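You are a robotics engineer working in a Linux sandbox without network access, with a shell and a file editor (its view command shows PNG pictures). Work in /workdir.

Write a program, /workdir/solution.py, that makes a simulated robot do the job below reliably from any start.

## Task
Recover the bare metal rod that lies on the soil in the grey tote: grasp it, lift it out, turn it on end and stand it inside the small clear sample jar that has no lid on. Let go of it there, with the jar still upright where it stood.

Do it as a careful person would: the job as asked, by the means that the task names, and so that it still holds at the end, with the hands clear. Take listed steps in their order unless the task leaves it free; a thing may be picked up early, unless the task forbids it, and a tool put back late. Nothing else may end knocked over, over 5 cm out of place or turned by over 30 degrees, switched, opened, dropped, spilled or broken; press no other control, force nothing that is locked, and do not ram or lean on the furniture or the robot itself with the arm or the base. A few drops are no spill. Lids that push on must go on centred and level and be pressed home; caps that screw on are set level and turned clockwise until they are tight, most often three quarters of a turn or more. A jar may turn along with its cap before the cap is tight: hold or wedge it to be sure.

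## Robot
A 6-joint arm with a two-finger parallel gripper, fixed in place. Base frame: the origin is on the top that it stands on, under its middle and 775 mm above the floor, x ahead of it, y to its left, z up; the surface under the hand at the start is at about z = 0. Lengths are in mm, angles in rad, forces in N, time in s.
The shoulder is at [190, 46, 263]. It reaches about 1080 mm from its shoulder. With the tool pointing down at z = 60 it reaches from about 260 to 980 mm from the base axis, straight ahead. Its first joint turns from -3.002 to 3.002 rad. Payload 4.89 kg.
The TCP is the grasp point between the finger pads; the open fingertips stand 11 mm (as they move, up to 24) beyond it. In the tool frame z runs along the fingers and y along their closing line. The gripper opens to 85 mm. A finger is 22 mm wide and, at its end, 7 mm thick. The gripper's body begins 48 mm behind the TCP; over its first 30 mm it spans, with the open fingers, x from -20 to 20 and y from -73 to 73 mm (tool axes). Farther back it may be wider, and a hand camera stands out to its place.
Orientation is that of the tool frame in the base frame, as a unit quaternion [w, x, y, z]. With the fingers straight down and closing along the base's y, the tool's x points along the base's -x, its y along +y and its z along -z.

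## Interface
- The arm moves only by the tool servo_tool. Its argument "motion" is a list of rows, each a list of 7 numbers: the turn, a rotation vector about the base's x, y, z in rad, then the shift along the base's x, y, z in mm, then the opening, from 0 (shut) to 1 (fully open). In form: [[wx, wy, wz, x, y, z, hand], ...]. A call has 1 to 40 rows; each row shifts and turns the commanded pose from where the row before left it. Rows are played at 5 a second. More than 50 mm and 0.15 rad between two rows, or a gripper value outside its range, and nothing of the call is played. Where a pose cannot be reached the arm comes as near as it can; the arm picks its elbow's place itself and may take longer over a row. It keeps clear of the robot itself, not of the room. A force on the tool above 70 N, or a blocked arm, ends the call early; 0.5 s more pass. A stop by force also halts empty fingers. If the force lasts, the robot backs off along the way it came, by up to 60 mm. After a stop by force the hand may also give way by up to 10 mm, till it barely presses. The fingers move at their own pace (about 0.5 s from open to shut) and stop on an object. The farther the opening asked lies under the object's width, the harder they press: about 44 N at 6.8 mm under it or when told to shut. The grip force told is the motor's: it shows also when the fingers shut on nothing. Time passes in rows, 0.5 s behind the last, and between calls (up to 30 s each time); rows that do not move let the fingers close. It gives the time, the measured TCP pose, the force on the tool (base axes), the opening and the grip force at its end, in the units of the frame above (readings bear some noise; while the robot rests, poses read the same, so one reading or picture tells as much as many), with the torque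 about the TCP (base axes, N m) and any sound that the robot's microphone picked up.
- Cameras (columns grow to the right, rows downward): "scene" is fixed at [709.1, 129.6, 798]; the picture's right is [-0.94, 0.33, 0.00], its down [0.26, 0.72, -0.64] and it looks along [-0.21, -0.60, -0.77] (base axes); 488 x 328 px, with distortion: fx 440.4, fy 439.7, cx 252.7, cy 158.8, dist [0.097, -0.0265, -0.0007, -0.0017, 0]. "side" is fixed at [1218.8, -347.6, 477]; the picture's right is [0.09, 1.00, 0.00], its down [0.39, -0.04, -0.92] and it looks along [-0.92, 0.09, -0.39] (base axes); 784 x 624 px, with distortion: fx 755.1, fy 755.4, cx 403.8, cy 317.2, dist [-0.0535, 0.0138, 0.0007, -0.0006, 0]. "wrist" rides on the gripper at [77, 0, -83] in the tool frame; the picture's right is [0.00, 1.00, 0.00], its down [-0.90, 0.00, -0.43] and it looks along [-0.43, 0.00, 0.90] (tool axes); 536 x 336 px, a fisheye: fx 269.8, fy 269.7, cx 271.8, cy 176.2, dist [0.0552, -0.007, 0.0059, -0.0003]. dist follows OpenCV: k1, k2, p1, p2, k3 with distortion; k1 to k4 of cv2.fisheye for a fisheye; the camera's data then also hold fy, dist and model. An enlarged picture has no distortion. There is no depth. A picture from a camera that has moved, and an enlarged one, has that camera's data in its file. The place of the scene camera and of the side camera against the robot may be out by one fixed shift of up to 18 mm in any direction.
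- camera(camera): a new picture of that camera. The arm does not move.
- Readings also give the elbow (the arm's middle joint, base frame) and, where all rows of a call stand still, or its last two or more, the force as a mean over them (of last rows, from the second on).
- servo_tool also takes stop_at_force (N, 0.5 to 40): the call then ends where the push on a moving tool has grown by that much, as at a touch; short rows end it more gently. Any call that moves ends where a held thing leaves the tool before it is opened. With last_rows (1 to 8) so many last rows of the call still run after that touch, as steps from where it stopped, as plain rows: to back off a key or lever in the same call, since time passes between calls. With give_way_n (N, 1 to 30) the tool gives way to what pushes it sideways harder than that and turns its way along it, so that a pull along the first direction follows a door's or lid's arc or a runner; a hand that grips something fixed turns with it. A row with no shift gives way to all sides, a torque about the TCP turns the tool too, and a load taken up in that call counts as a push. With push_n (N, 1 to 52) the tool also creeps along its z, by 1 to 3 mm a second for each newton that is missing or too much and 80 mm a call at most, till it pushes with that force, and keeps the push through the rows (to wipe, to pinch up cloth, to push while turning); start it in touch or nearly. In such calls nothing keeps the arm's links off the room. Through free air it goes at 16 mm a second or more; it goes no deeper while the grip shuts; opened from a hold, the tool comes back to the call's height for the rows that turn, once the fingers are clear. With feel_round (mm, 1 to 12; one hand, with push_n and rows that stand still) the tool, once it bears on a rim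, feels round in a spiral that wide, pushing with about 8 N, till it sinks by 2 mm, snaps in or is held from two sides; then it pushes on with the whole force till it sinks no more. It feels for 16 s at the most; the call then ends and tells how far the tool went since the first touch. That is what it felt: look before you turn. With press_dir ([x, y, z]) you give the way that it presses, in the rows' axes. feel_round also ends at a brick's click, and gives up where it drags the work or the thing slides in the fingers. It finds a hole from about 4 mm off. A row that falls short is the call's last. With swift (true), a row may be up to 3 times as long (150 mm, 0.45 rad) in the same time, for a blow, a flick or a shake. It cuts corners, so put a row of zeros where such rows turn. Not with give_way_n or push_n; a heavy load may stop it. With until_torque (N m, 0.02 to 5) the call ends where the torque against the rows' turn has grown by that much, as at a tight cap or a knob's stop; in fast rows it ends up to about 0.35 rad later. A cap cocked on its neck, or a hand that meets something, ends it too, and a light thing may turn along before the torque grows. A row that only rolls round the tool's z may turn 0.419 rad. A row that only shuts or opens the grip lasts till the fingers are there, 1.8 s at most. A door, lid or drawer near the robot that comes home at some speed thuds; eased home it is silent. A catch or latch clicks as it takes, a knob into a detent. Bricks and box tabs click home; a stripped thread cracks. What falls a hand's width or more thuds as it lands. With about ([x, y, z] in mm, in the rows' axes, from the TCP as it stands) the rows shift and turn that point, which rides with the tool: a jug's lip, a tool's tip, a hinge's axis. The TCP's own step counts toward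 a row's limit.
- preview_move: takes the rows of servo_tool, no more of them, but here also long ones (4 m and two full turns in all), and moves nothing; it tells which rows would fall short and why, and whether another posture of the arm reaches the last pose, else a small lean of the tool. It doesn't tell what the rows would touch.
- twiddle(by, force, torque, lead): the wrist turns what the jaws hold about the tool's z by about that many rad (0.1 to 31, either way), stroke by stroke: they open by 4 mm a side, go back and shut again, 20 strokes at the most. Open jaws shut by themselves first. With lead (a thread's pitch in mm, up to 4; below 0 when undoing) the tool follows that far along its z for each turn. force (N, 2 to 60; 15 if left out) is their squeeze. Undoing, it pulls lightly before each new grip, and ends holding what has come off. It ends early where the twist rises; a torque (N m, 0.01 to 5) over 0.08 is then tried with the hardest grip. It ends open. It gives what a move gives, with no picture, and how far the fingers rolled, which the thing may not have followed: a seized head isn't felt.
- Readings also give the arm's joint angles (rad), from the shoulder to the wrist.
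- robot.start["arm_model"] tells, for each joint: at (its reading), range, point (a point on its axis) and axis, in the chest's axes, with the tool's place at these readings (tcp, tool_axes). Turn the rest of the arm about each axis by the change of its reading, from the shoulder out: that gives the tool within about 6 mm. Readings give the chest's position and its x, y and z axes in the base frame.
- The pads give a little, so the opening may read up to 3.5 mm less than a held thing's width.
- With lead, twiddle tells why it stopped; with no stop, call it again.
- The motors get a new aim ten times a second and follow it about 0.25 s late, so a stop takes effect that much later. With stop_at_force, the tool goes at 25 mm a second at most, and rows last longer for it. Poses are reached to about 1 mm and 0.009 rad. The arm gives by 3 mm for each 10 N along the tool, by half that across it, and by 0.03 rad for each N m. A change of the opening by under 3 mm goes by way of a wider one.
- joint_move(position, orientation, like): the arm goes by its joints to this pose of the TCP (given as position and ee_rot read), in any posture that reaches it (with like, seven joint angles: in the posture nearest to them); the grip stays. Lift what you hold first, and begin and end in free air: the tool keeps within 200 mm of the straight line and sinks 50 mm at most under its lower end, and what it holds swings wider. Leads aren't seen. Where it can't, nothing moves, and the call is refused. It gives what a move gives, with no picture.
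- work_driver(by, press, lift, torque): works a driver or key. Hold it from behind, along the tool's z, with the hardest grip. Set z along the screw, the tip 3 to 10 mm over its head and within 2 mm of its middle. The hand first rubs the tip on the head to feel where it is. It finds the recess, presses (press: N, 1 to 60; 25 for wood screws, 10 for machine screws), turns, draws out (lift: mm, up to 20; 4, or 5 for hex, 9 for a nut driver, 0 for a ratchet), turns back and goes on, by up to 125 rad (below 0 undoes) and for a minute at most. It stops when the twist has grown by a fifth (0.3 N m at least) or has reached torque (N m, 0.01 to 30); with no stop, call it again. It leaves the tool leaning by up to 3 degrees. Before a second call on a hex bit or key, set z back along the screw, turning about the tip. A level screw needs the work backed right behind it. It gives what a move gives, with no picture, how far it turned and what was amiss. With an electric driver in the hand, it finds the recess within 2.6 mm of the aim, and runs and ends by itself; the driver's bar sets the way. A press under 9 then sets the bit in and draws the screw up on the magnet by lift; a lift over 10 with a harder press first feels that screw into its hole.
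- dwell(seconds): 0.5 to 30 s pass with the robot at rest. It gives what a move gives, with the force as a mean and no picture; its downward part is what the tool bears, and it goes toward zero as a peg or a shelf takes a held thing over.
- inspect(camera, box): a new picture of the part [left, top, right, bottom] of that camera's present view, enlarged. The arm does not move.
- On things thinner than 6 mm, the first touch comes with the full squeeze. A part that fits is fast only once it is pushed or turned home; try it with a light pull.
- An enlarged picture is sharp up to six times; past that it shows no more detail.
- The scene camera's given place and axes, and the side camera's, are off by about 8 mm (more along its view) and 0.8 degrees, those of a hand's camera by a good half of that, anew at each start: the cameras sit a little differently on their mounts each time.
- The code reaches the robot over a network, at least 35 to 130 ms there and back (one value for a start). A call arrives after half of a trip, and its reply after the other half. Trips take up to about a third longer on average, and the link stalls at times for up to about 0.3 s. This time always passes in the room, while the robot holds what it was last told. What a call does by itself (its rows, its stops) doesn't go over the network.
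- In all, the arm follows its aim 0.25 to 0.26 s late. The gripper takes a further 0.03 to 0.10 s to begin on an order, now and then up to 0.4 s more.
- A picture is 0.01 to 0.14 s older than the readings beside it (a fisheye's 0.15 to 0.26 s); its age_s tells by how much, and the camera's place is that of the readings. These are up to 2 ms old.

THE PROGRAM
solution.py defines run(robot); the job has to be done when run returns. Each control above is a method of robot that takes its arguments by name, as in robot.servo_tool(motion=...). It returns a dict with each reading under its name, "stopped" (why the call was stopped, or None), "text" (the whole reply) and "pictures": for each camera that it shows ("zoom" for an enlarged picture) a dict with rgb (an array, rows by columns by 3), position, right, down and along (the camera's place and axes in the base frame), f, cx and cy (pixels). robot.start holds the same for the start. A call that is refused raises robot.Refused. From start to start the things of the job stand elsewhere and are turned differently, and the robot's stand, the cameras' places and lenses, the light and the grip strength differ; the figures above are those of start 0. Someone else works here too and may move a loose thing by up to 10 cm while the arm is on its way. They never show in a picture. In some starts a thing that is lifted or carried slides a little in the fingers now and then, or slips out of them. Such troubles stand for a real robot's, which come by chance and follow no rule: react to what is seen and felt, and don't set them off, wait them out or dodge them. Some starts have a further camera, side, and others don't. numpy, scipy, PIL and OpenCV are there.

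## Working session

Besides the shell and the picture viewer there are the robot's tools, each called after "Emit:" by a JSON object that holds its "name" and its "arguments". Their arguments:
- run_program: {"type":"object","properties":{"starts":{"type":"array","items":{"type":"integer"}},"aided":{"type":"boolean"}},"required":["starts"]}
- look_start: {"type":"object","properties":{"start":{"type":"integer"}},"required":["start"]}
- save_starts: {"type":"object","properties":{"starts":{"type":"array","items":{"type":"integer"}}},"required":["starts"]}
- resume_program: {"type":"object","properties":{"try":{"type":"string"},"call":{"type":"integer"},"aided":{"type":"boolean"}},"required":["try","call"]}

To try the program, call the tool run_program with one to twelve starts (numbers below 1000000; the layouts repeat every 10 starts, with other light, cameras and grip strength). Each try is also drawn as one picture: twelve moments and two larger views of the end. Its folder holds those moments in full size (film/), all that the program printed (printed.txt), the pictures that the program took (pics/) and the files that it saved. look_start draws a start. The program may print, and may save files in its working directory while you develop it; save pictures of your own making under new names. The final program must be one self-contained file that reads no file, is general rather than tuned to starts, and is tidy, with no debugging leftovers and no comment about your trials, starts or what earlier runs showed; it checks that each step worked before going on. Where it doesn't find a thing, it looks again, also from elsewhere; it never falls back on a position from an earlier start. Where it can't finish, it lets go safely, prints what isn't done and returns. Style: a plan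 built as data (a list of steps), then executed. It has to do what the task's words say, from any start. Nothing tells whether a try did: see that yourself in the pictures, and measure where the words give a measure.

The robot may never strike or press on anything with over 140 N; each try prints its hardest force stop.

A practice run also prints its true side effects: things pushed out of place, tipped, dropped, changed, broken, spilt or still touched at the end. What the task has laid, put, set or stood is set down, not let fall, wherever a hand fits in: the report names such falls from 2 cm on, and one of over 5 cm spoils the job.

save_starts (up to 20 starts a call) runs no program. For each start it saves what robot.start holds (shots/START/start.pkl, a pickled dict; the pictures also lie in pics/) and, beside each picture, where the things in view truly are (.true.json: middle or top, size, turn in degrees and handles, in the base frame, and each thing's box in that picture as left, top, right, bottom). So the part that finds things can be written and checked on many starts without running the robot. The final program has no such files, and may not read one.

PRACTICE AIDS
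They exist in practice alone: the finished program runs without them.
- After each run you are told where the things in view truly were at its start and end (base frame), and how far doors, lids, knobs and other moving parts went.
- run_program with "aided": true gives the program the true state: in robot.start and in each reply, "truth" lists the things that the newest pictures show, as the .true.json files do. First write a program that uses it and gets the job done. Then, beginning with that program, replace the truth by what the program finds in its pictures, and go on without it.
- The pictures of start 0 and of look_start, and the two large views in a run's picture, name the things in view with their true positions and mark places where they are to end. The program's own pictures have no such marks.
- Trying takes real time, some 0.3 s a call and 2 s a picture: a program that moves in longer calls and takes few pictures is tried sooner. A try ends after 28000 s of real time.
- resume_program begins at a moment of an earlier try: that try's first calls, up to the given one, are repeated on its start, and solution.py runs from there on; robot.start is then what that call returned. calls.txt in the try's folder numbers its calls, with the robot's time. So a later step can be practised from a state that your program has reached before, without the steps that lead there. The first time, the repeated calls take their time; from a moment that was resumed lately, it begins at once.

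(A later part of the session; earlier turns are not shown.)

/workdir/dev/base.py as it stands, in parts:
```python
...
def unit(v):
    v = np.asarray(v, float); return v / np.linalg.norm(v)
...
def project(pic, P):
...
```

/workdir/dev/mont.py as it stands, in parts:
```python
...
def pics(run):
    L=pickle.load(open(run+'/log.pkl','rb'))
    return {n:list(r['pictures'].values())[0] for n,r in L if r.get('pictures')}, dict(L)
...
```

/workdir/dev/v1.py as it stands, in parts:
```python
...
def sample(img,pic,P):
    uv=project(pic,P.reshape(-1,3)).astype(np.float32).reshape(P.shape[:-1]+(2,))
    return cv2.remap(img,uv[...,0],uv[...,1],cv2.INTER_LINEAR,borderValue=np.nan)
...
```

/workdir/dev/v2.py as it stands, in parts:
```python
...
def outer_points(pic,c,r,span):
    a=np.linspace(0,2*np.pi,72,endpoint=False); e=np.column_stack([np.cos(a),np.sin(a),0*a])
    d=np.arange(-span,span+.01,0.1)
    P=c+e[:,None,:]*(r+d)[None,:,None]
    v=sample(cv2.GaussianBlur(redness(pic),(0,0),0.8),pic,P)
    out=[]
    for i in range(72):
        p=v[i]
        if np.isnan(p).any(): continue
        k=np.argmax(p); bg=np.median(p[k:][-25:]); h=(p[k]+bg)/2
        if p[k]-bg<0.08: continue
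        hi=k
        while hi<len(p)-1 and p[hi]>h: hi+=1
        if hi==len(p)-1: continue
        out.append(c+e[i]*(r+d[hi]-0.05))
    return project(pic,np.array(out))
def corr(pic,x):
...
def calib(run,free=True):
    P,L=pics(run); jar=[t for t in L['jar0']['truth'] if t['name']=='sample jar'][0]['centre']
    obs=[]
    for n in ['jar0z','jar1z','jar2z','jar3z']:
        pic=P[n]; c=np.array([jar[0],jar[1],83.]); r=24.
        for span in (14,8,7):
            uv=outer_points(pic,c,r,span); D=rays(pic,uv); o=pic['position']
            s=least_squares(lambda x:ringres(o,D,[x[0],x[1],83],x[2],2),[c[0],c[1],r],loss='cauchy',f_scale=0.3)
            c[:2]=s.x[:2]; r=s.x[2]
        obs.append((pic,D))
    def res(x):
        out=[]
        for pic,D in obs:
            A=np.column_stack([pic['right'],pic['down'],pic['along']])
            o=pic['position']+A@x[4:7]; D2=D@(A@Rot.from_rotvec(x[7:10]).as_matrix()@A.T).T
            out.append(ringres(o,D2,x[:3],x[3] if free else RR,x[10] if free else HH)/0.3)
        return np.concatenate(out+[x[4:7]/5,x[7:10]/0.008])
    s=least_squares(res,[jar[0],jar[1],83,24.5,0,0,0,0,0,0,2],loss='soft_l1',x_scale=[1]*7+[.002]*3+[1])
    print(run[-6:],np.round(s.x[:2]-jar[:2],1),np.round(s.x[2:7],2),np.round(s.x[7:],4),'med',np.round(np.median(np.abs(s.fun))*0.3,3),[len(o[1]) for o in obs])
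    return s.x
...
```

View /workdir/pics/m.png

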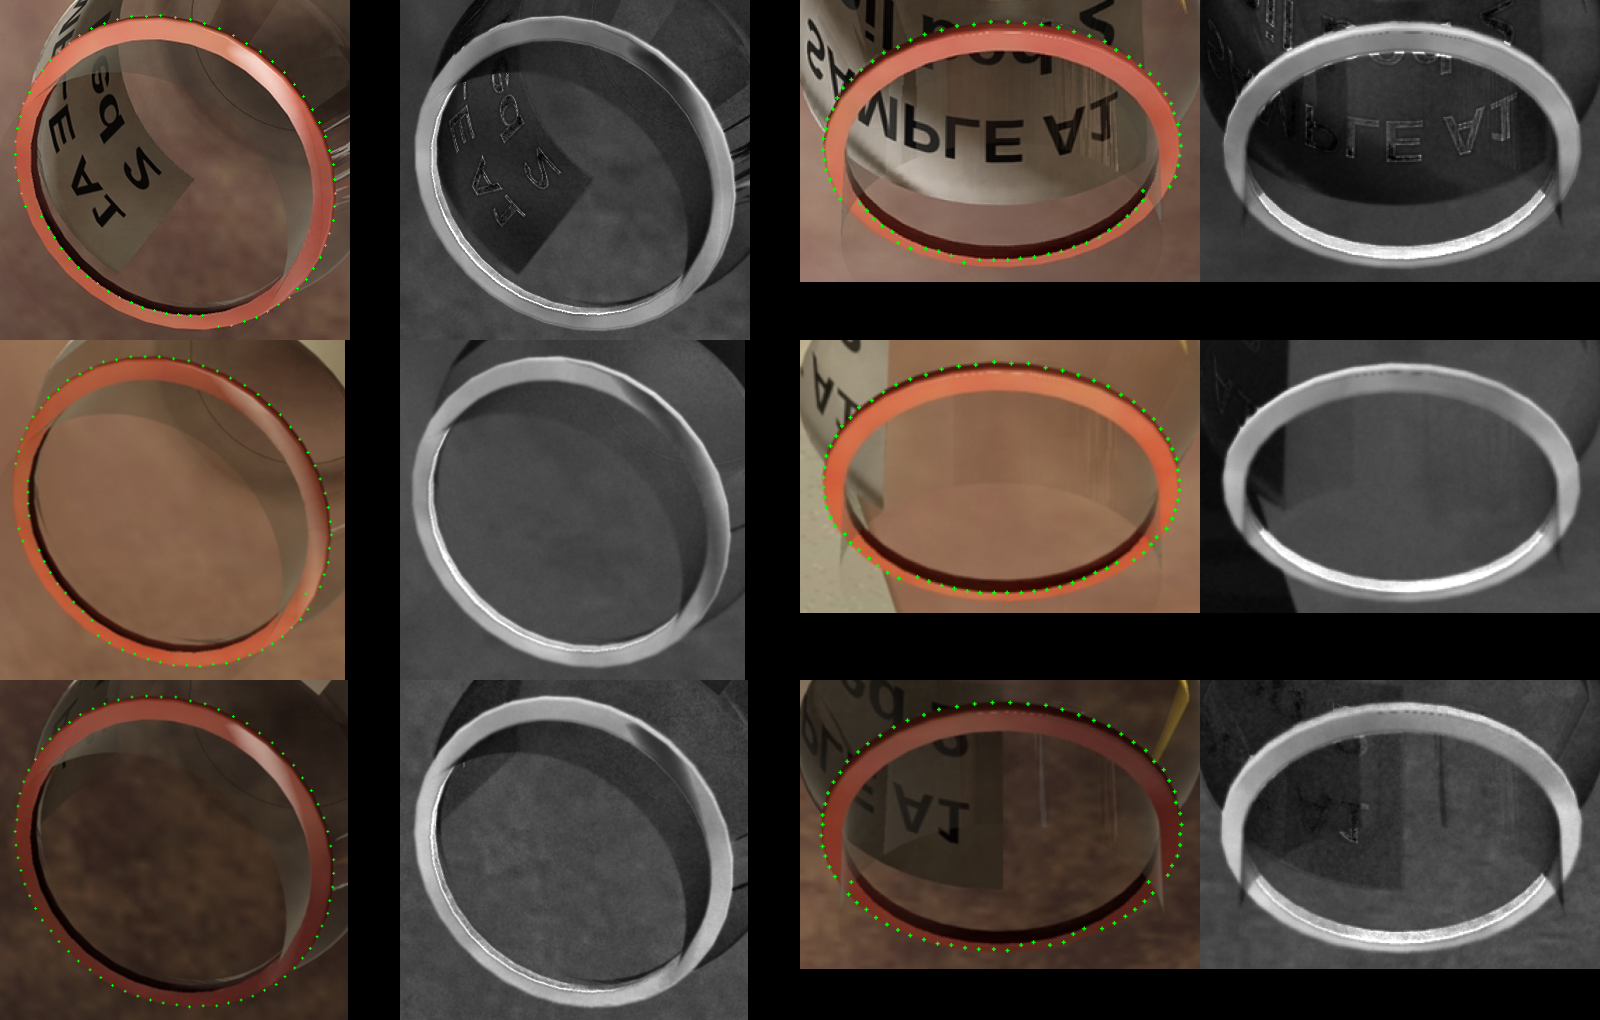

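```bash
cd /workdir/dev; python3 - <<'E'
import re
s=open('v2.py').read()
a=s.index("    out=[]\n    for i in range(72):"); b=s.index("    return project(pic,np.array(out))")
s=s[:a]+'''    out=[]
    level=np.nanpercentile(np.sort(v,axis=1)[:,-18],40)
    for i in range(72):
        p=v[i]
        if np.isnan(p).any(): continue
        bg=np.median(p[-20:]); h=(level+bg)/2
        k=np.nonzero(p>h)[0]
        if level-bg<0.06 or len(k)<8 or k[-1]==len(p)-1: continue
        out.append(c+e[i]*(r+d[k[-1]]+0.05))
'''+s[b:]
s=s.replace("83","78").replace("r=24.\n","r=25.\n").replace("(14,8,7)","(14,7,5)")
open('v2.py','w').write(s)
E
cd ..; python3 dev/v2.py
cat > dev/t.py <<'E'
import v2
from v2 import *
v2.RR,v2.HH=25.45,0.6
C={}
for run in sorted(glob.glob('runs/004_*')): C[run]=calib(run,False)
pickle.dump(C,open('dev/cal.pkl','wb'))
def fix(pic,x):
    A=np.column_stack([pic['right'],pic['down'],pic['along']]); p=dict(pic)
    p['position']=pic['position']+A@x[4:7]; A=A@Rot.from_rotvec(x[7:10]).as_matrix()
    p['right'],p['down'],p['along']=A.T; return p
cols=[]
for run in C:
    P,L=pics(run); row=[]
    t=[t for t in L['rod0']['truth'] if t['name']=='thick metal rod'][0]
    y=np.radians(t['yaw']);k=np.radians(t['tilt']); u=np.array([np.sin(y)*np.sin(k),-np.cos(y)*np.sin(k),np.cos(k)]); c=np.array(t['centre'])
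    for n in ['rod0z','rod1z','rod2z']:
        pic=fix(P[n],C[run]); w=unit(np.cross(u,c-pic['position']))
        S,T=np.meshgrid(np.arange(-80,80,.4),np.arange(-24,24,.4),indexing='ij')
        im=np.nan_to_num(sample(pic['rgb'].astype(np.float32),pic,c+S[...,None]*u+T[...,None]*w)).astype(np.uint8)
        im[::25,:4]=255; im[39,:10]=(0,255,0); im[361,:10]=(0,255,0); im[:6,60]=(0,255,0); im[-6:,60]=(0,255,0)
        row.append(im)
    cols.append(np.hstack(row))
cv2.imwrite('pics/m.png',np.vstack([np.hstack(cols[:4]),np.hstack(cols[4:])])[:,:,::-1])
E
PYTHONPATH=dev python3 dev/t.py
```

```text
start0 [ 0.4 -0.4] [77.44 25.62  1.88 -1.77 -2.01] [ 1.3000e-03  5.5000e-03 -2.1000e-03  1.3502e+00] med 0.054 [72, 72, 72, 72]
start1 [ 0.5 -0.5] [78.53 25.46 -6.76  5.23 -7.25] [0.008  0.0074 0.0038 1.1147] med 0.058 [72, 72, 72, 72]
start3 [ 0.1 -0.1] [78.84 25.39 -1.58  1.09 -3.87] [ 4.0000e-03 -3.3000e-03 -4.0000e-04  1.2492e+00] med 0.052 [72, 71, 72, 72]
start4 [ 0.6 -1.2] [76.23 25.78  1.3  -2.66 -8.13] [-1.1000e-03 -2.0000e-03 -5.0000e-03  1.3217e+00] med 0.051 [72, 68, 72, 72]
start6 [ 0.6 -0.8] [78.54 25.5  -1.12 -0.46 -4.66] [-0.0063 -0.0051  0.0036  1.0701] med 0.062 [72, 72, 72, 71]
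start7 [-0.5  0.1] [78.74 25.29  4.14 -4.55  2.92] [ 2.5000e-03 -9.4000e-03 -1.2000e-03  1.2213e+00] med 0.051 [72, 72, 72, 72]
start8 [-0.5  0.4] [77.88 25.51 -1.47 -2.46  2.99] [-3.0000e-03  1.5000e-03 -2.0000e-04  1.2407e+00] med 0.049 [72, 72, 72, 72]
start9 [0.5 0.4] [77.39 25.63  1.22  1.54 -2.72] [ 6.1000e-03 -2.5000e-03  1.1000e-03  1.1445e+00] med 0.084 [72, 72, 72, 72]Traceback (most recent call last):
  File "/workdir/dev/t.py", line 1, in <module>
    import v2
  File "/workdir/dev/v2.py", line 2, in <module>
    from v1 import *
  File "/workdir/dev/v1.py", line 2, in <module>
    from base import *; from mont import *
    ^^^^^^^^^^^^^^^^^^
  File "/workdir/dev/base.py", line 3, in <module>
    import cv2
ModuleNotFoundError: No module named 'cv2'
```

View /workdir/pics/m.png

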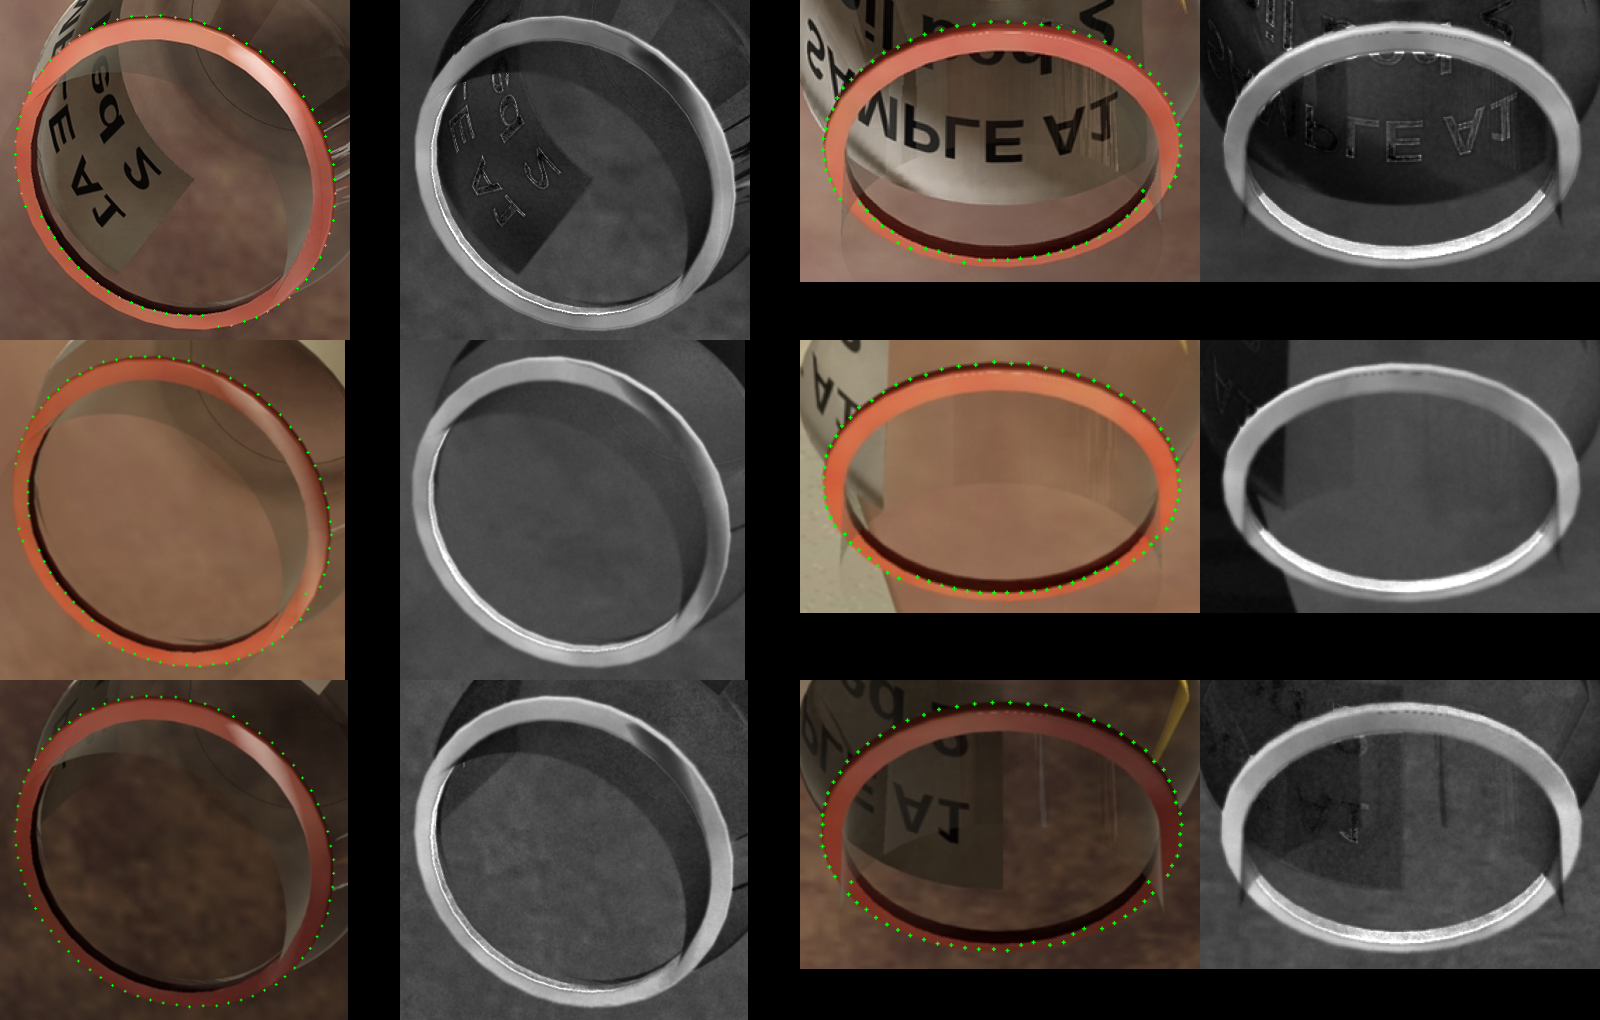

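```bash
cd /workdir; sed -i 's/25.45,0.6/25.5,1.2/' dev/t.py; python3 dev/t.py
```

```text
start0 [ 0.2 -0.2] [78.18 28.54  1.86 -1.19 -1.32] [ 0.0029  0.0055 -0.002   2.    ] med 0.06 [72, 72, 72, 72]
start1 [ 0.6 -0.6] [78.23 74.49 -6.78  5.01 -7.53] [0.0074 0.0074 0.0039 2.    ] med 0.058 [72, 72, 72, 72]
start3 [ 0.2 -0.3] [78.37 16.74 -1.58  0.73 -4.33] [ 3.0e-03 -3.3e-03 -5.0e-04  2.0e+00] med 0.053 [72, 71, 72, 72]
start4 [ 0.3 -0.8] [77.68 20.02  1.27 -1.47 -6.73] [ 2.1e-03 -1.9e-03 -5.0e-03  2.0e+00] med 0.067 [72, 68, 72, 72]
start6 [ 0.7 -0.8] [78.38 61.52 -1.12 -0.6  -4.8 ] [-0.0067 -0.0051  0.0036  2.    ] med 0.063 [72, 72, 72, 71]
start7 [-0.3 -0.1] [77.79  7.15  4.17 -5.38  2.09] [ 3.0e-04 -9.4e-03 -1.3e-03  2.0e+00] med 0.061 [72, 72, 72, 72]
start8 [-0.5  0.4] [77.98 21.69 -1.47 -2.39  3.07] [-2.8e-03  1.5e-03 -2.0e-04  2.0e+00] med 0.049 [72, 72, 72, 72]
start9 [0.4 0.5] [77.92  3.37  1.22  1.93 -2.21] [ 7.2e-03 -2.5e-03  1.1e-03  2.0e+00] med 0.091 [72, 72, 72, 72]
```

View /workdir/pics/m.png

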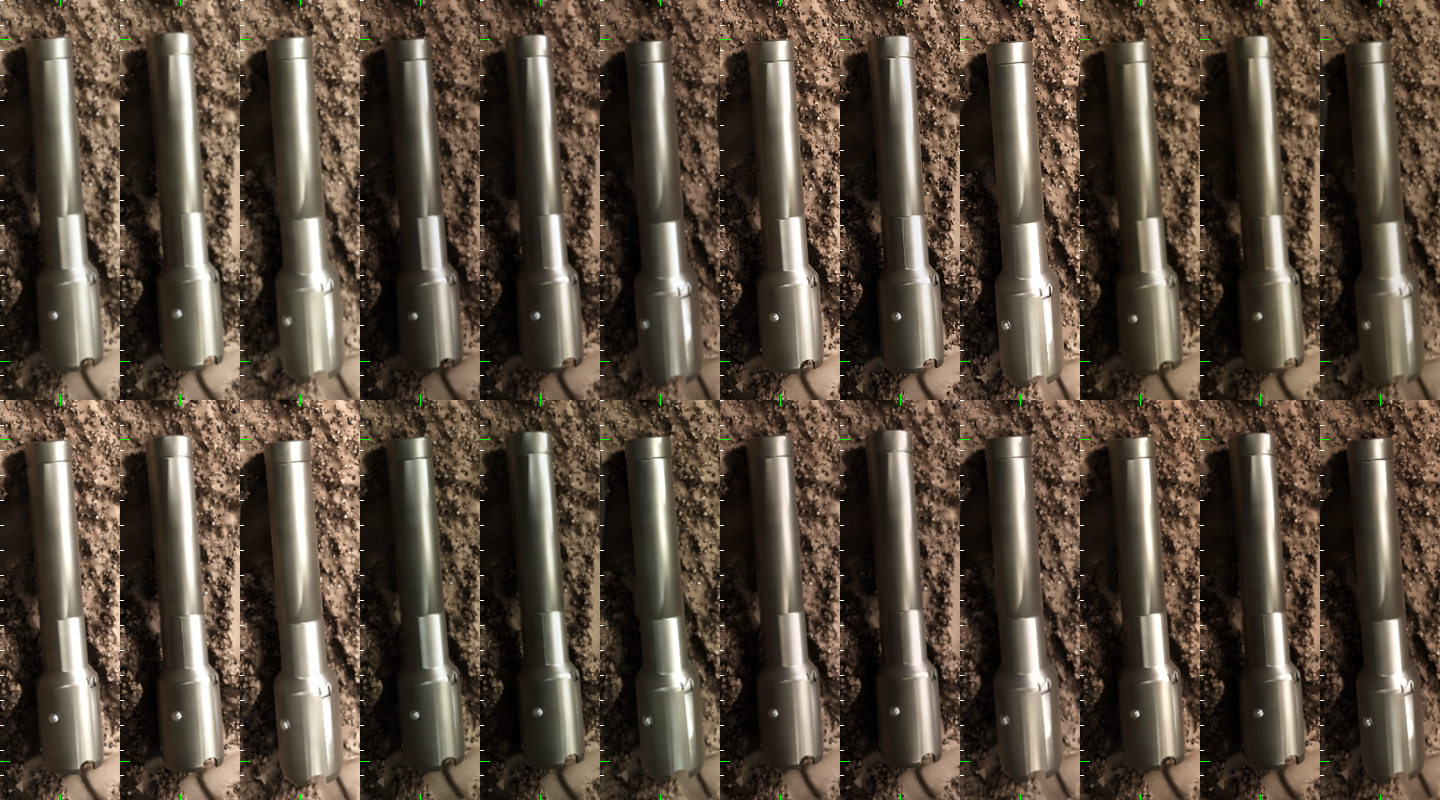

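```bash
cd /workdir; cat > dev/t.py <<'E'
from v2 import *
C=pickle.load(open('dev/cal.pkl','rb'))
def fix(pic,x):
    A=np.column_stack([pic['right'],pic['down'],pic['along']]); p=dict(pic)
    p['position']=pic['position']+A@x[4:7]; A=A@Rot.from_rotvec(x[7:10]).as_matrix()
    p['right'],p['down'],p['along']=A.T; return p
rows=[]
for run in ['runs/004_start1','runs/004_start9']:
    P,L=pics(run); row=[]
    for n in ['rod1z','lift2z','hover0z']:
        t=[t for t in L[n]['truth'] if t['name']=='thick metal rod'][0]
        y=np.radians(t['yaw']+(4 if n=='rod1z' else 0));k=np.radians(t['tilt']); u=np.array([np.sin(y)*np.sin(k),-np.cos(y)*np.sin(k),np.cos(k)]); c=np.array(t['centre'])
        pic=fix(P[n],C[run]); w=unit(np.cross(u,c-pic['position']))
        S,T=np.meshgrid(np.arange(-80,85,.33),np.arange(-21,21,.33),indexing='ij')
        im=np.nan_to_num(sample(pic['rgb'].astype(np.float32),pic,c+S[...,None]*u+T[...,None]*w))
        lg=np.log(im+6)
        g=lambda v,a,b: cv2.cvtColor(np.clip((v-a)/(b-a)*255,0,255).astype(np.uint8),cv2.COLOR_GRAY2RGB)
        row.append(np.clip((lg-np.log(6))/np.log(261/6)*255,0,255).astype(np.uint8))
        row.append(g(cv2.GaussianBlur(lg[...,0]-lg[...,1],(0,0),1),-0.1,0.4))
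        Y=lg.mean(2); ds=np.abs(cv2.Sobel(Y,cv2.CV_32F,0,1,ksize=3))/8
        row.append(g(np.log(cv2.blur(ds,(1,25))+0.003),np.log(0.003),np.log(0.15)))
        sm=cv2.blur(lg,(1,25)); dt=np.linalg.norm(cv2.Sobel(sm,cv2.CV_32F,1,0,ksize=3)/8,axis=2)
        row.append(g(dt,0,0.2))
    rows.append(np.hstack(row))
cv2.imwrite('pics/m.png',np.vstack(rows)[:,:,::-1])
E
python3 dev/t.py
```

```text
(no output)
```

View /workdir/pics/m.png

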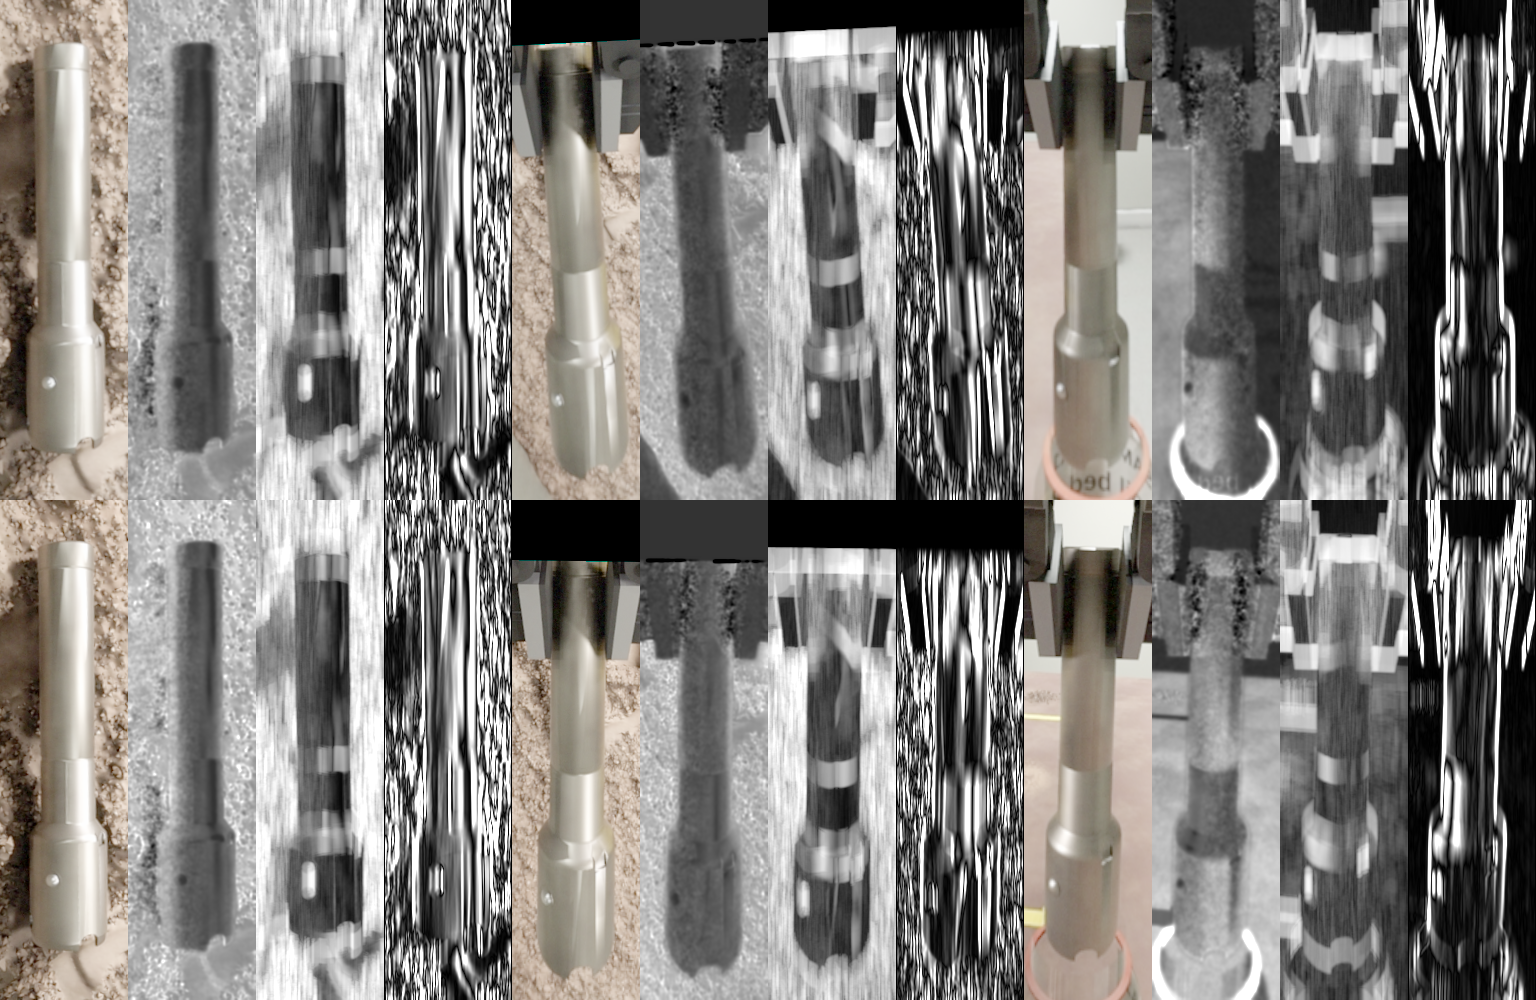

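```bash
cd /workdir
cat > dev/p1_see.py <<'E'
"""Take the bare metal rod out of the tote and stand it in the open sample jar.

The hand camera is first calibrated on the red collar of the jar.  The rod is then
gripped near one end with the tool slanted by 45 degrees, so that a quarter turn about
the closing line of the fingers stands it on end with the tool still pointing down.
Lengths are in mm, angles in rad, forces in N; all places are in the base frame.
"""
from collections import namedtuple

import cv2
import numpy as np
from scipy.ndimage import gaussian_filter1d, maximum_filter, uniform_filter1d
from scipy.optimize import least_squares
from scipy.spatial.transform import Rotation

UP = np.array([0.0, 0.0, 1.0])

# The jar: heights over the bench, and the red collar round its neck.
JAR_LIP_Z = 93.0
JAR_FLOOR_Z = 3.5
COLLAR_Z = 78.0
COLLAR_RADIUS = 25.5
COLLAR_THICKNESS = 1.2

# The rod: places along it count from its middle toward its thick head.
ROD_HALF = 64.5
HEAD_RADIUS = 12.5
NECK_RADIUS = 8.2
SHAFT_RADIUS = 8.75
ROD_SIDES = ([(s, SHAFT_RADIUS) for s in (-51, -41, -31, -21, -11, -1)]
             + [(s, NECK_RADIUS) for s in (12, 21)]
             + [(s, HEAD_RADIUS) for s in (39, 47, 55)])
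ROD_ENDS = [(-ROD_HALF, SHAFT_RADIUS), (ROD_HALF, HEAD_RADIUS)]

Rod = namedtuple("Rod", "middle axis")


# ---------------------------------------------------------------- geometry

def unit(v):
    return np.asarray(v, float) / np.linalg.norm(v)


def level(v):
    """The horizontal part of a vector."""
    return np.array([v[0], v[1], 0.0])


def heading(v):
    return float(np.arctan2(v[1], v[0]))


def toward(angle):
    return np.array([np.cos(angle), np.sin(angle), 0.0])


def wrap(angle):
    return (angle + np.pi) % (2 * np.pi) - np.pi


def turn(rotvec):
    return Rotation.from_rotvec(rotvec).as_matrix()


def rotvec(matrix):
    return Rotation.from_matrix(matrix).as_rotvec()


class View:
    """A picture with its camera.  `mount` corrects the camera's place and axes."""

    def __init__(self, picture, mount=np.zeros(6)):
        self.picture = picture
        axes = np.column_stack([picture[k] for k in ("right", "down", "along")])
        self.origin = np.asarray(picture["position"], float) + axes @ mount[:3]
        self.axes = axes @ turn(mount[3:])
        self.height, self.width = picture["rgb"].shape[:2]

    def project(self, points):
        pic = self.picture
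        x, y, z = np.moveaxis((points - self.origin) @ self.axes, -1, 0)
        k = pic.get("dist", np.zeros(5))
        r = np.hypot(x, y) + 1e-9
        angle = np.arctan2(r, z)
        if pic.get("model") == "fisheye":
            scale = angle * np.polyval([k[3], k[2], k[1], k[0], 1], angle ** 2) / r
            a, b = x * scale, y * scale
        else:
            a, b = x / np.maximum(z, 0.3 * r), y / np.maximum(z, 0.3 * r)
            r2 = a * a + b * b
            scale = np.polyval([k[4], k[1], k[0], 1], r2)
            a, b = (a * scale + 2 * k[2] * a * b + k[3] * (r2 + 2 * a * a),
                    b * scale + 2 * k[3] * a * b + k[2] * (r2 + 2 * b * b))
        pixels = np.stack([pic["f"] * a + pic["cx"], pic.get("fy", pic["f"]) * b + pic["cy"]], -1)
        pixels[angle > (1.3 if pic.get("model") == "fisheye" else 1.0)] = -1e4
        return pixels

    def rays(self, pixels):
        """Lines of sight through pixels of an enlarged (undistorted) picture."""
        pic = self.picture
        plane = (pixels - [pic["cx"], pic["cy"]]) / pic["f"]
        return np.column_stack([plane, np.ones(len(plane))]) @ self.axes.T

    def sample(self, image, points):
        """The image's values at a 2-d array of points; NaN outside the picture."""
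        pixels = self.project(points).astype(np.float32)
        return cv2.remap(image, pixels[..., 0], pixels[..., 1], cv2.INTER_LINEAR,
                         borderValue=np.nan)

    def brightness(self):
        return np.log(self.picture["rgb"].astype(np.float32).mean(2) + 6)

    def redness(self):
        rgb = cv2.GaussianBlur(self.picture["rgb"].astype(np.float32), (0, 0), 0.6)
        return np.log((rgb[..., 0] + 6) / (rgb[..., 1] + 6))


# ---------------------------------------------------------------- spotting things

def plan_grid(middle, reach, cell, angle=0.0):
    """A square of level points round `middle`; its columns run along `angle`."""
    steps = np.arange(-reach, reach + cell / 2, cell)
    return (middle + steps[None, :, None] * toward(angle)
            + steps[:, None, None] * toward(angle + np.pi / 2))


def shifted(image, columns, rows):
    """The image as read that many cells farther on."""
    move = np.float32([[1, 0, -columns], [0, 1, -rows]])
    return cv2.warpAffine(image, move, image.shape[::-1], borderValue=np.nan)


def mean_of_lowest(maps, count):
    """High only where nearly all of the maps are; what is unseen counts as zero."""
    return np.sort(np.nan_to_num(np.array(maps)), axis=0)[:count].mean(0)


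def peaks(score, least, apart):
    return zip(*np.nonzero((score > least) & (score == maximum_filter(score, apart))))


def spot_collars(view, near, reach):
    """(score, place) of thin red circles of the collar's size, the best first."""
    cell = 2.0
    grid = plan_grid(level(near) + COLLAR_Z * UP, reach, cell)
    red = cv2.GaussianBlur(view.sample(view.redness(), grid), (5, 5), 0.8)
    sectors = []
    for angle in np.arange(20) * np.pi / 10:
        inside, on, outside = (shifted(red, *(toward(angle)[:2] * radius / cell))
                               for radius in COLLAR_RADIUS + np.array([-9.5, -1.8, 6.0]))
        sectors.append(on - np.maximum(inside, outside))
    score = mean_of_lowest(sectors, 15)
    return sorted(((score[p], grid[p]) for p in peaks(score, 0.015, 21)), key=lambda c: -c[0])


def spot_rods(view, near, reach):
    """(score, rod) of grey bars of the rod's size at the height of `near`, the best first."""
    cell = 3.0
    redness = view.redness()
    found = []
    for angle in np.arange(24) * np.pi / 24:
        grid = plan_grid(near, reach, cell, angle)
        red = view.sample(redness, grid)
        bar = cv2.sepFilter2D(red, -1, np.full(13, 1 / 13), np.full(3, 1 / 3))
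        patch = cv2.sepFilter2D(red, -1, np.full(5, 1 / 5), np.full(3, 1 / 3))
        contrasts = [shifted(bar, along, across) - shifted(bar, along, 0)
                     for along in (-14, 0, 14) for across in (-8, 8)]
        contrasts += [shifted(patch, 27 * end, 0) - shifted(patch, 18 * end, 0) for end in (-1, 1)]
        score = mean_of_lowest(contrasts, 3)
        found += [(score[p], Rod(grid[p], toward(angle))) for p in peaks(score, 0.03, 15)]
    best = []
    for score, rod in sorted(found, key=lambda c: -c[0]):
        if all(np.linalg.norm(rod.middle - other.middle) > 40 for _, other in best):
            best.append((score, rod))
    return best


# ---------------------------------------------------------------- measuring the jar

def collar_edge(view, middle, span):
    """Pixels on the outer edge of the red collar, sought within `span` of its place."""
    spokes = np.array([toward(a) for a in np.arange(72) * np.pi / 36])
    radii = COLLAR_RADIUS + np.arange(-span - 2, span + 2, 0.1)
    profiles = view.sample(view.redness(), middle + spokes[:, None] * radii[:, None])
    seen = ~np.isnan(profiles).any(1)
    if not seen.any():
        return np.zeros((0, 2))
    red = np.median(np.sort(profiles[seen], axis=1)[:, -18])
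    edge = []
    for spoke, profile in zip(spokes[seen], profiles[seen]):
        ground = np.median(profile[-15:])
        over = np.nonzero(profile > (red + ground) / 2)[0]
        if red - ground > 0.12 and len(over) >= 8:
            edge.append(middle + spoke * (radii[over[-1]] + 0.05))
    return view.project(np.reshape(edge, (-1, 3)))


def collar_misfit(view, pixels, middle):
    """How far each edge pixel lies outside the outline of a collar at `middle`."""
    rays = view.rays(pixels)
    gaps = []
    for z in middle[2] + np.array([-0.5, 0.5]) * COLLAR_THICKNESS:
        hits = view.origin + rays * ((z - view.origin[2]) / rays[:, 2])[:, None]
        gaps.append(np.linalg.norm((hits - middle)[:, :2], axis=1) - COLLAR_RADIUS)
    return np.minimum(*gaps)


def fit_collar(view, guess):
    """The collar's middle and its edge pixels in an enlarged picture, or None."""
    middle = np.array(guess, float)
    for span in (7, 4, 2.5):
        pixels = collar_edge(view, middle, span)
        if len(pixels) < 30:
            return None
        fit = least_squares(lambda m: collar_misfit(view, pixels, m), middle,
                            loss="cauchy", f_scale=span / 12)
        middle = fit.x
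    good = np.abs(fit.fun) < 0.45
    if good.sum() < 36 or abs(middle[2] - COLLAR_Z) > 25:
        return None
    return middle, pixels[good]


def fit_mount(sightings, guess):
    """Solve for the hand camera's mounting error from several views of the collar.

    Returns the correction, the collar's middle and the misfit of the worst view.
    """
    doubt = np.array([5.0] * 3 + [0.008] * 3)

    def misfits(x):
        return [collar_misfit(View(picture, x[:6] * doubt), pixels, x[6:])
                for picture, pixels in sightings]

    def residuals(x):
        return np.concatenate([m / 0.3 for m in misfits(x)] + [x[:6], [(x[8] - COLLAR_Z) / 3]])

    x = least_squares(residuals, np.r_[np.zeros(6), guess]).x
    return x[:6] * doubt, x[6:], max(np.median(np.abs(m)) for m in misfits(x))


# ---------------------------------------------------------------- measuring the rod

Piece = namedtuple("Piece", "point tangent normal length weight")


def rod_outline(rod, eye):
    """Short straight pieces of the rod's outline as it is seen from `eye`."""
    sight = rod.middle - eye
    sight -= rod.axis * (sight @ rod.axis)
    away, across = unit(sight), unit(np.cross(rod.axis, sight))
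    pieces = []
    for along, radius in ROD_SIDES:
        lean = radius / np.linalg.norm(sight)
        for side in (-1, 1):
            normal = side * across * np.sqrt(1 - lean ** 2) - away * lean
            point = rod.middle + along * rod.axis + radius * normal
            pieces.append(Piece(point, rod.axis, normal, 9.0, 1.0))
    for along, radius in ROD_ENDS:
        middle, outward = rod.middle + along * rod.axis, np.sign(along) * rod.axis
        bulge = away if (eye - middle) @ outward > 0 else -away
        for angle in (-0.7, 0.0, 0.7):
            point = middle + radius * (np.cos(angle) * bulge + np.sin(angle) * across)
            tangent = np.cos(angle) * across - np.sin(angle) * bulge
            normal = unit(np.cross(tangent, point - eye))
            pieces.append(Piece(point, tangent, normal * np.sign(normal @ outward), 4.5, 1.0))
    return pieces


def edge_evidence(view, pieces, offsets):
    """For each piece, how much each offset along its normal looks like the rod's edge.

    The edge is a sharp step in brightness; beyond it the ground is redder and rougher.
    """
    step = offsets[1] - offsets[0]
    lengthwise = np.linspace(-0.5, 0.5, 25)[:, None, None]
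    points = np.concatenate([p.point + lengthwise * p.length * p.tangent + offsets[:, None] * p.normal
                             for p in pieces])
    bright, red = (view.sample(image, points).reshape(len(pieces), 25, -1)
                   for image in (view.brightness(), view.redness()))
    rough = np.log(np.abs(bright[:, 2:] - bright[:, :-2]).mean(1) + 0.03)

    def rise(profiles, width):
        n = max(1, round(width / step))
        kernel = np.r_[-np.ones(n), 0, np.ones(n)][None] / n
        return cv2.sepFilter2D(profiles, -1, kernel, np.ones(1), borderType=cv2.BORDER_REPLICATE)

    evidence = (np.tanh(np.abs(rise(bright.mean(1), 0.4)) / 0.35)
                + np.tanh(np.maximum(rise(red.mean(1), 2.0), 0) / 0.12)
                + np.tanh(np.maximum(rise(rough, 1.5), 0) / 1.2))
    return np.nan_to_num(evidence)


def fit_rod(views, guess, doubt):
    """Fit the rod's outline to enlarged pictures.

    Each row of `doubt` is a way in which the guess may be off by one standard deviation:
    a shift (3 numbers) and a turn about the rod's middle (3 numbers).  Returns the rod
    and, for each view, how clearly its outline shows there.
    """
    rng = np.random.default_rng(0)
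    rod, total = guess, np.zeros(len(doubt))
    offsets = np.arange(-14, 14.01, 0.1)
    for spread, blur in ((1.0, 1.0), (0.4, 0.4), (0.15, 0.15)):
        outlines = [rod_outline(rod, view.origin) for view in views]
        evidence = np.concatenate([edge_evidence(v, o, offsets) for v, o in zip(views, outlines)])
        smooth = gaussian_filter1d(evidence, blur / 0.1, axis=1)
        motion = np.array([np.r_[p.normal, np.cross(p.point - rod.middle, p.normal)]
                           for outline in outlines for p in outline]) @ doubt.T
        rows = np.arange(len(motion))

        def read(table, trials):
            place = np.rint((trials @ motion.T - offsets[0]) / 0.1).astype(int)
            return table[rows, np.clip(place, 0, len(offsets) - 1)]

        trials = rng.normal(0, 1.3 * spread, (12000, len(doubt)))
        for _ in range(12):
            merit = read(smooth, trials).sum(1) - 0.15 * ((total + trials) ** 2).sum(1)
            elite = trials[np.argsort(-merit)[:60]]
            jitter = rng.multivariate_normal(np.zeros(len(doubt)), 0.5 * np.cov(elite.T), 1500)
            trials = np.vstack([elite, elite[rng.integers(60, size=1500)] + jitter])
        total += elite[0]
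        change = total @ doubt
        rod = Rod(guess.middle + change[:3], turn(change[3:]) @ guess.axis)
    clarity = read(evidence, elite[:1])[0] - evidence.mean(1)
    return rod, clarity.reshape(len(views), -1).mean(1)


def lying_doubt(rod, shift, depth, angle, sight=UP):
    """The ways in which a rod on the ground may differ from a guess made along `sight`."""
    sight, none = unit(sight), np.zeros(3)
    across = unit(np.cross(sight, rod.axis))
    return np.array([np.r_[shift * across, none], np.r_[shift * rod.axis, none],
                     np.r_[depth * sight, none], np.r_[none, angle * across],
                     np.r_[none, angle * np.cross(rod.axis, across)]])
E
cat > dev/test_spot.py <<'E'
import sys,pickle,json,glob,time; sys.path.insert(0,'dev')
from p1_see import *
for s in sorted(int(d.split('/')[1]) for d in glob.glob('shots/*')):
    if len(sys.argv)>1 and s<int(sys.argv[1]): continue
    d=pickle.load(open(f'shots/{s}/start.pkl','rb')); T={}
    for f in glob.glob(f'shots/{s}/pics/*.true.json'):
        T.update({t['name']:np.array(t['centre']) for t in json.load(open(f))['things']})
    v=View(d['pictures']['scene']); mid=v.origin-v.axes[:,2]*(v.origin[2]-80)/v.axes[2,2]
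    out=f'{s:3d} mid {mid[:2].round()}'
    for cam in ('scene','side'):
        if cam not in d['pictures']: continue
        v=View(d['pictures'][cam]); t0=time.time()
        for name,c in (('sample jar',spot_collars(v,mid,560)),('thick metal rod',[(a,b.middle) for a,b in spot_rods(v,mid,560)])):
            k=[i for i,(a,p) in enumerate(c) if np.linalg.norm((p-T[name])[:2])<60]
            f=[a for i,(a,p) in enumerate(c) if i not in k]
            out+=f' | {name[-3:]} '+(f'#{k[0]} {c[k[0]][0]:.3f} e{np.linalg.norm((c[k[0]][1]-T[name])[:2]):2.0f}' if k else '   none     ')+f' f{f[0] if f else 0:.3f}'
    print(out,f'{time.time()-t0:.1f}s')
E
python3 dev/test_spot.py
```

```text
  0 mid [ 511. -434.] | jar #0 0.107 e13 f0.000 | rod #0 0.159 e10 f0.088 | jar #0 0.216 e23 f0.000 | rod #0 0.191 e26 f0.078 0.9s
  1 mid [ 670. -267.] | jar #0 0.090 e12 f0.000 | rod #1 0.161 e20 f0.343 | jar #0 0.153 e10 f0.000 | rod #0 0.178 e14 f0.070 0.9s
  2 mid [ 499. -133.] | jar #0 0.126 e 9 f0.000 | rod #1 0.139 e20 f0.219 | jar #0 0.216 e23 f0.000 | rod #0 0.189 e18 f0.100 1.0s
  3 mid [ 511. -278.] | jar #0 0.079 e12 f0.000 | rod #0 0.164 e23 f0.094 | jar #0 0.212 e15 f0.000 | rod #0 0.234 e12 f0.071 0.9s
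  4 mid [ 421. -245.] | jar #0 0.064 e 7 f0.000 | rod #0 0.147 e 1 f0.132 | jar #0 0.174 e14 f0.000 | rod #0 0.146 e14 f0.097 0.9s
  5 mid [ 448. -268.] | jar #0 0.097 e 7 f0.000 | rod #0 0.158 e 5 f0.132 | jar #0 0.200 e17 f0.000 | rod #1 0.115 e41 f0.264 0.7s
  6 mid [ 489. -114.] | jar #0 0.124 e18 f0.000 | rod #1 0.185 e14 f0.189 | jar #0 0.237 e17 f0.000 | rod #1 0.152 e33 f0.171 0.9s
  7 mid [ 479. -373.] | jar #0 0.097 e 9 f0.000 | rod #0 0.182 e 6 f0.139 | jar #0 0.217 e15 f0.000 | rod #0 0.137 e45 f0.117 0.8s
  8 mid [ 361. -278.] | jar #0 0.126 e20 f0.000 | rod #0 0.179 e21 f0.072 | jar #0 0.238 e13 f0.000 | rod #0 0.139 e36 f0.131 0.9s
  9 mid [ 536. -478.] | jar #0 0.080 e18 f0.000 | rod #0 0.208 e 9 f0.169 | jar #0 0.150 e18 f0.000 | rod #2 0.078 e36 f0.129 0.9s
 10 mid [ 453. -293.] | jar #0 0.087 e15 f0.000 | rod #0 0.203 e 7 f0.159 | jar #0 0.234 e13 f0.000 | rod #1 0.136 e52 f0.188 0.8s
 11 mid [ 440. -277.] | jar #0 0.024 e 6 f0.000 | rod #1 0.172 e14 f0.190 | jar #0 0.168 e 7 f0.000 | rod #0 0.172 e21 f0.000 0.9s
 12 mid [ 460. -312.] | jar #0 0.117 e30 f0.000 | rod #0 0.171 e19 f0.144 | jar #0 0.181 e 5 f0.000 | rod #1 0.097 e33 f0.275 0.7s
 13 mid [ 467. -321.] | jar #0 0.107 e12 f0.000 | rod #0 0.178 e20 f0.156 | jar #0 0.205 e34 f0.000 | rod #0 0.174 e35 f0.043 0.8s
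 14 mid [ 403. -333.] | jar #0 0.080 e37 f0.000 | rod #0 0.204 e23 f0.124 | jar #0 0.157 e 5 f0.000 | rod #0 0.143 e60 f0.139 0.9s
 15 mid [ 709. -212.] | jar #0 0.043 e 6 f0.000 | rod #1 0.147 e 6 f0.292 | jar #0 0.183 e16 f0.000 | rod #0 0.160 e14 f0.106 0.9s
 16 mid [ 466. -448.] | jar #0 0.104 e18 f0.000 | rod #0 0.183 e12 f0.148 | jar #0 0.181 e26 f0.000 | rod #0 0.164 e31 f0.041 0.8s
 17 mid [ 417. -287.] | jar #0 0.127 e16 f0.000 | rod #0 0.162 e11 f0.130 | jar #0 0.256 e 5 f0.000 | rod #0 0.205 e 7 f0.079 1.0s
 18 mid [ 416. -200.] | jar #0 0.154 e21 f0.000 | rod #0 0.174 e21 f0.138 | jar #0 0.221 e 5 f0.000 | rod #0 0.129 e36 f0.086 0.9s
 19 mid [ 483. -407.] | jar #0 0.091 e24 f0.000 | rod #0 0.123 e41 f0.081 | jar #0 0.073 e23 f0.000 | rod #1 0.139 e32 f0.765 0.9s
```

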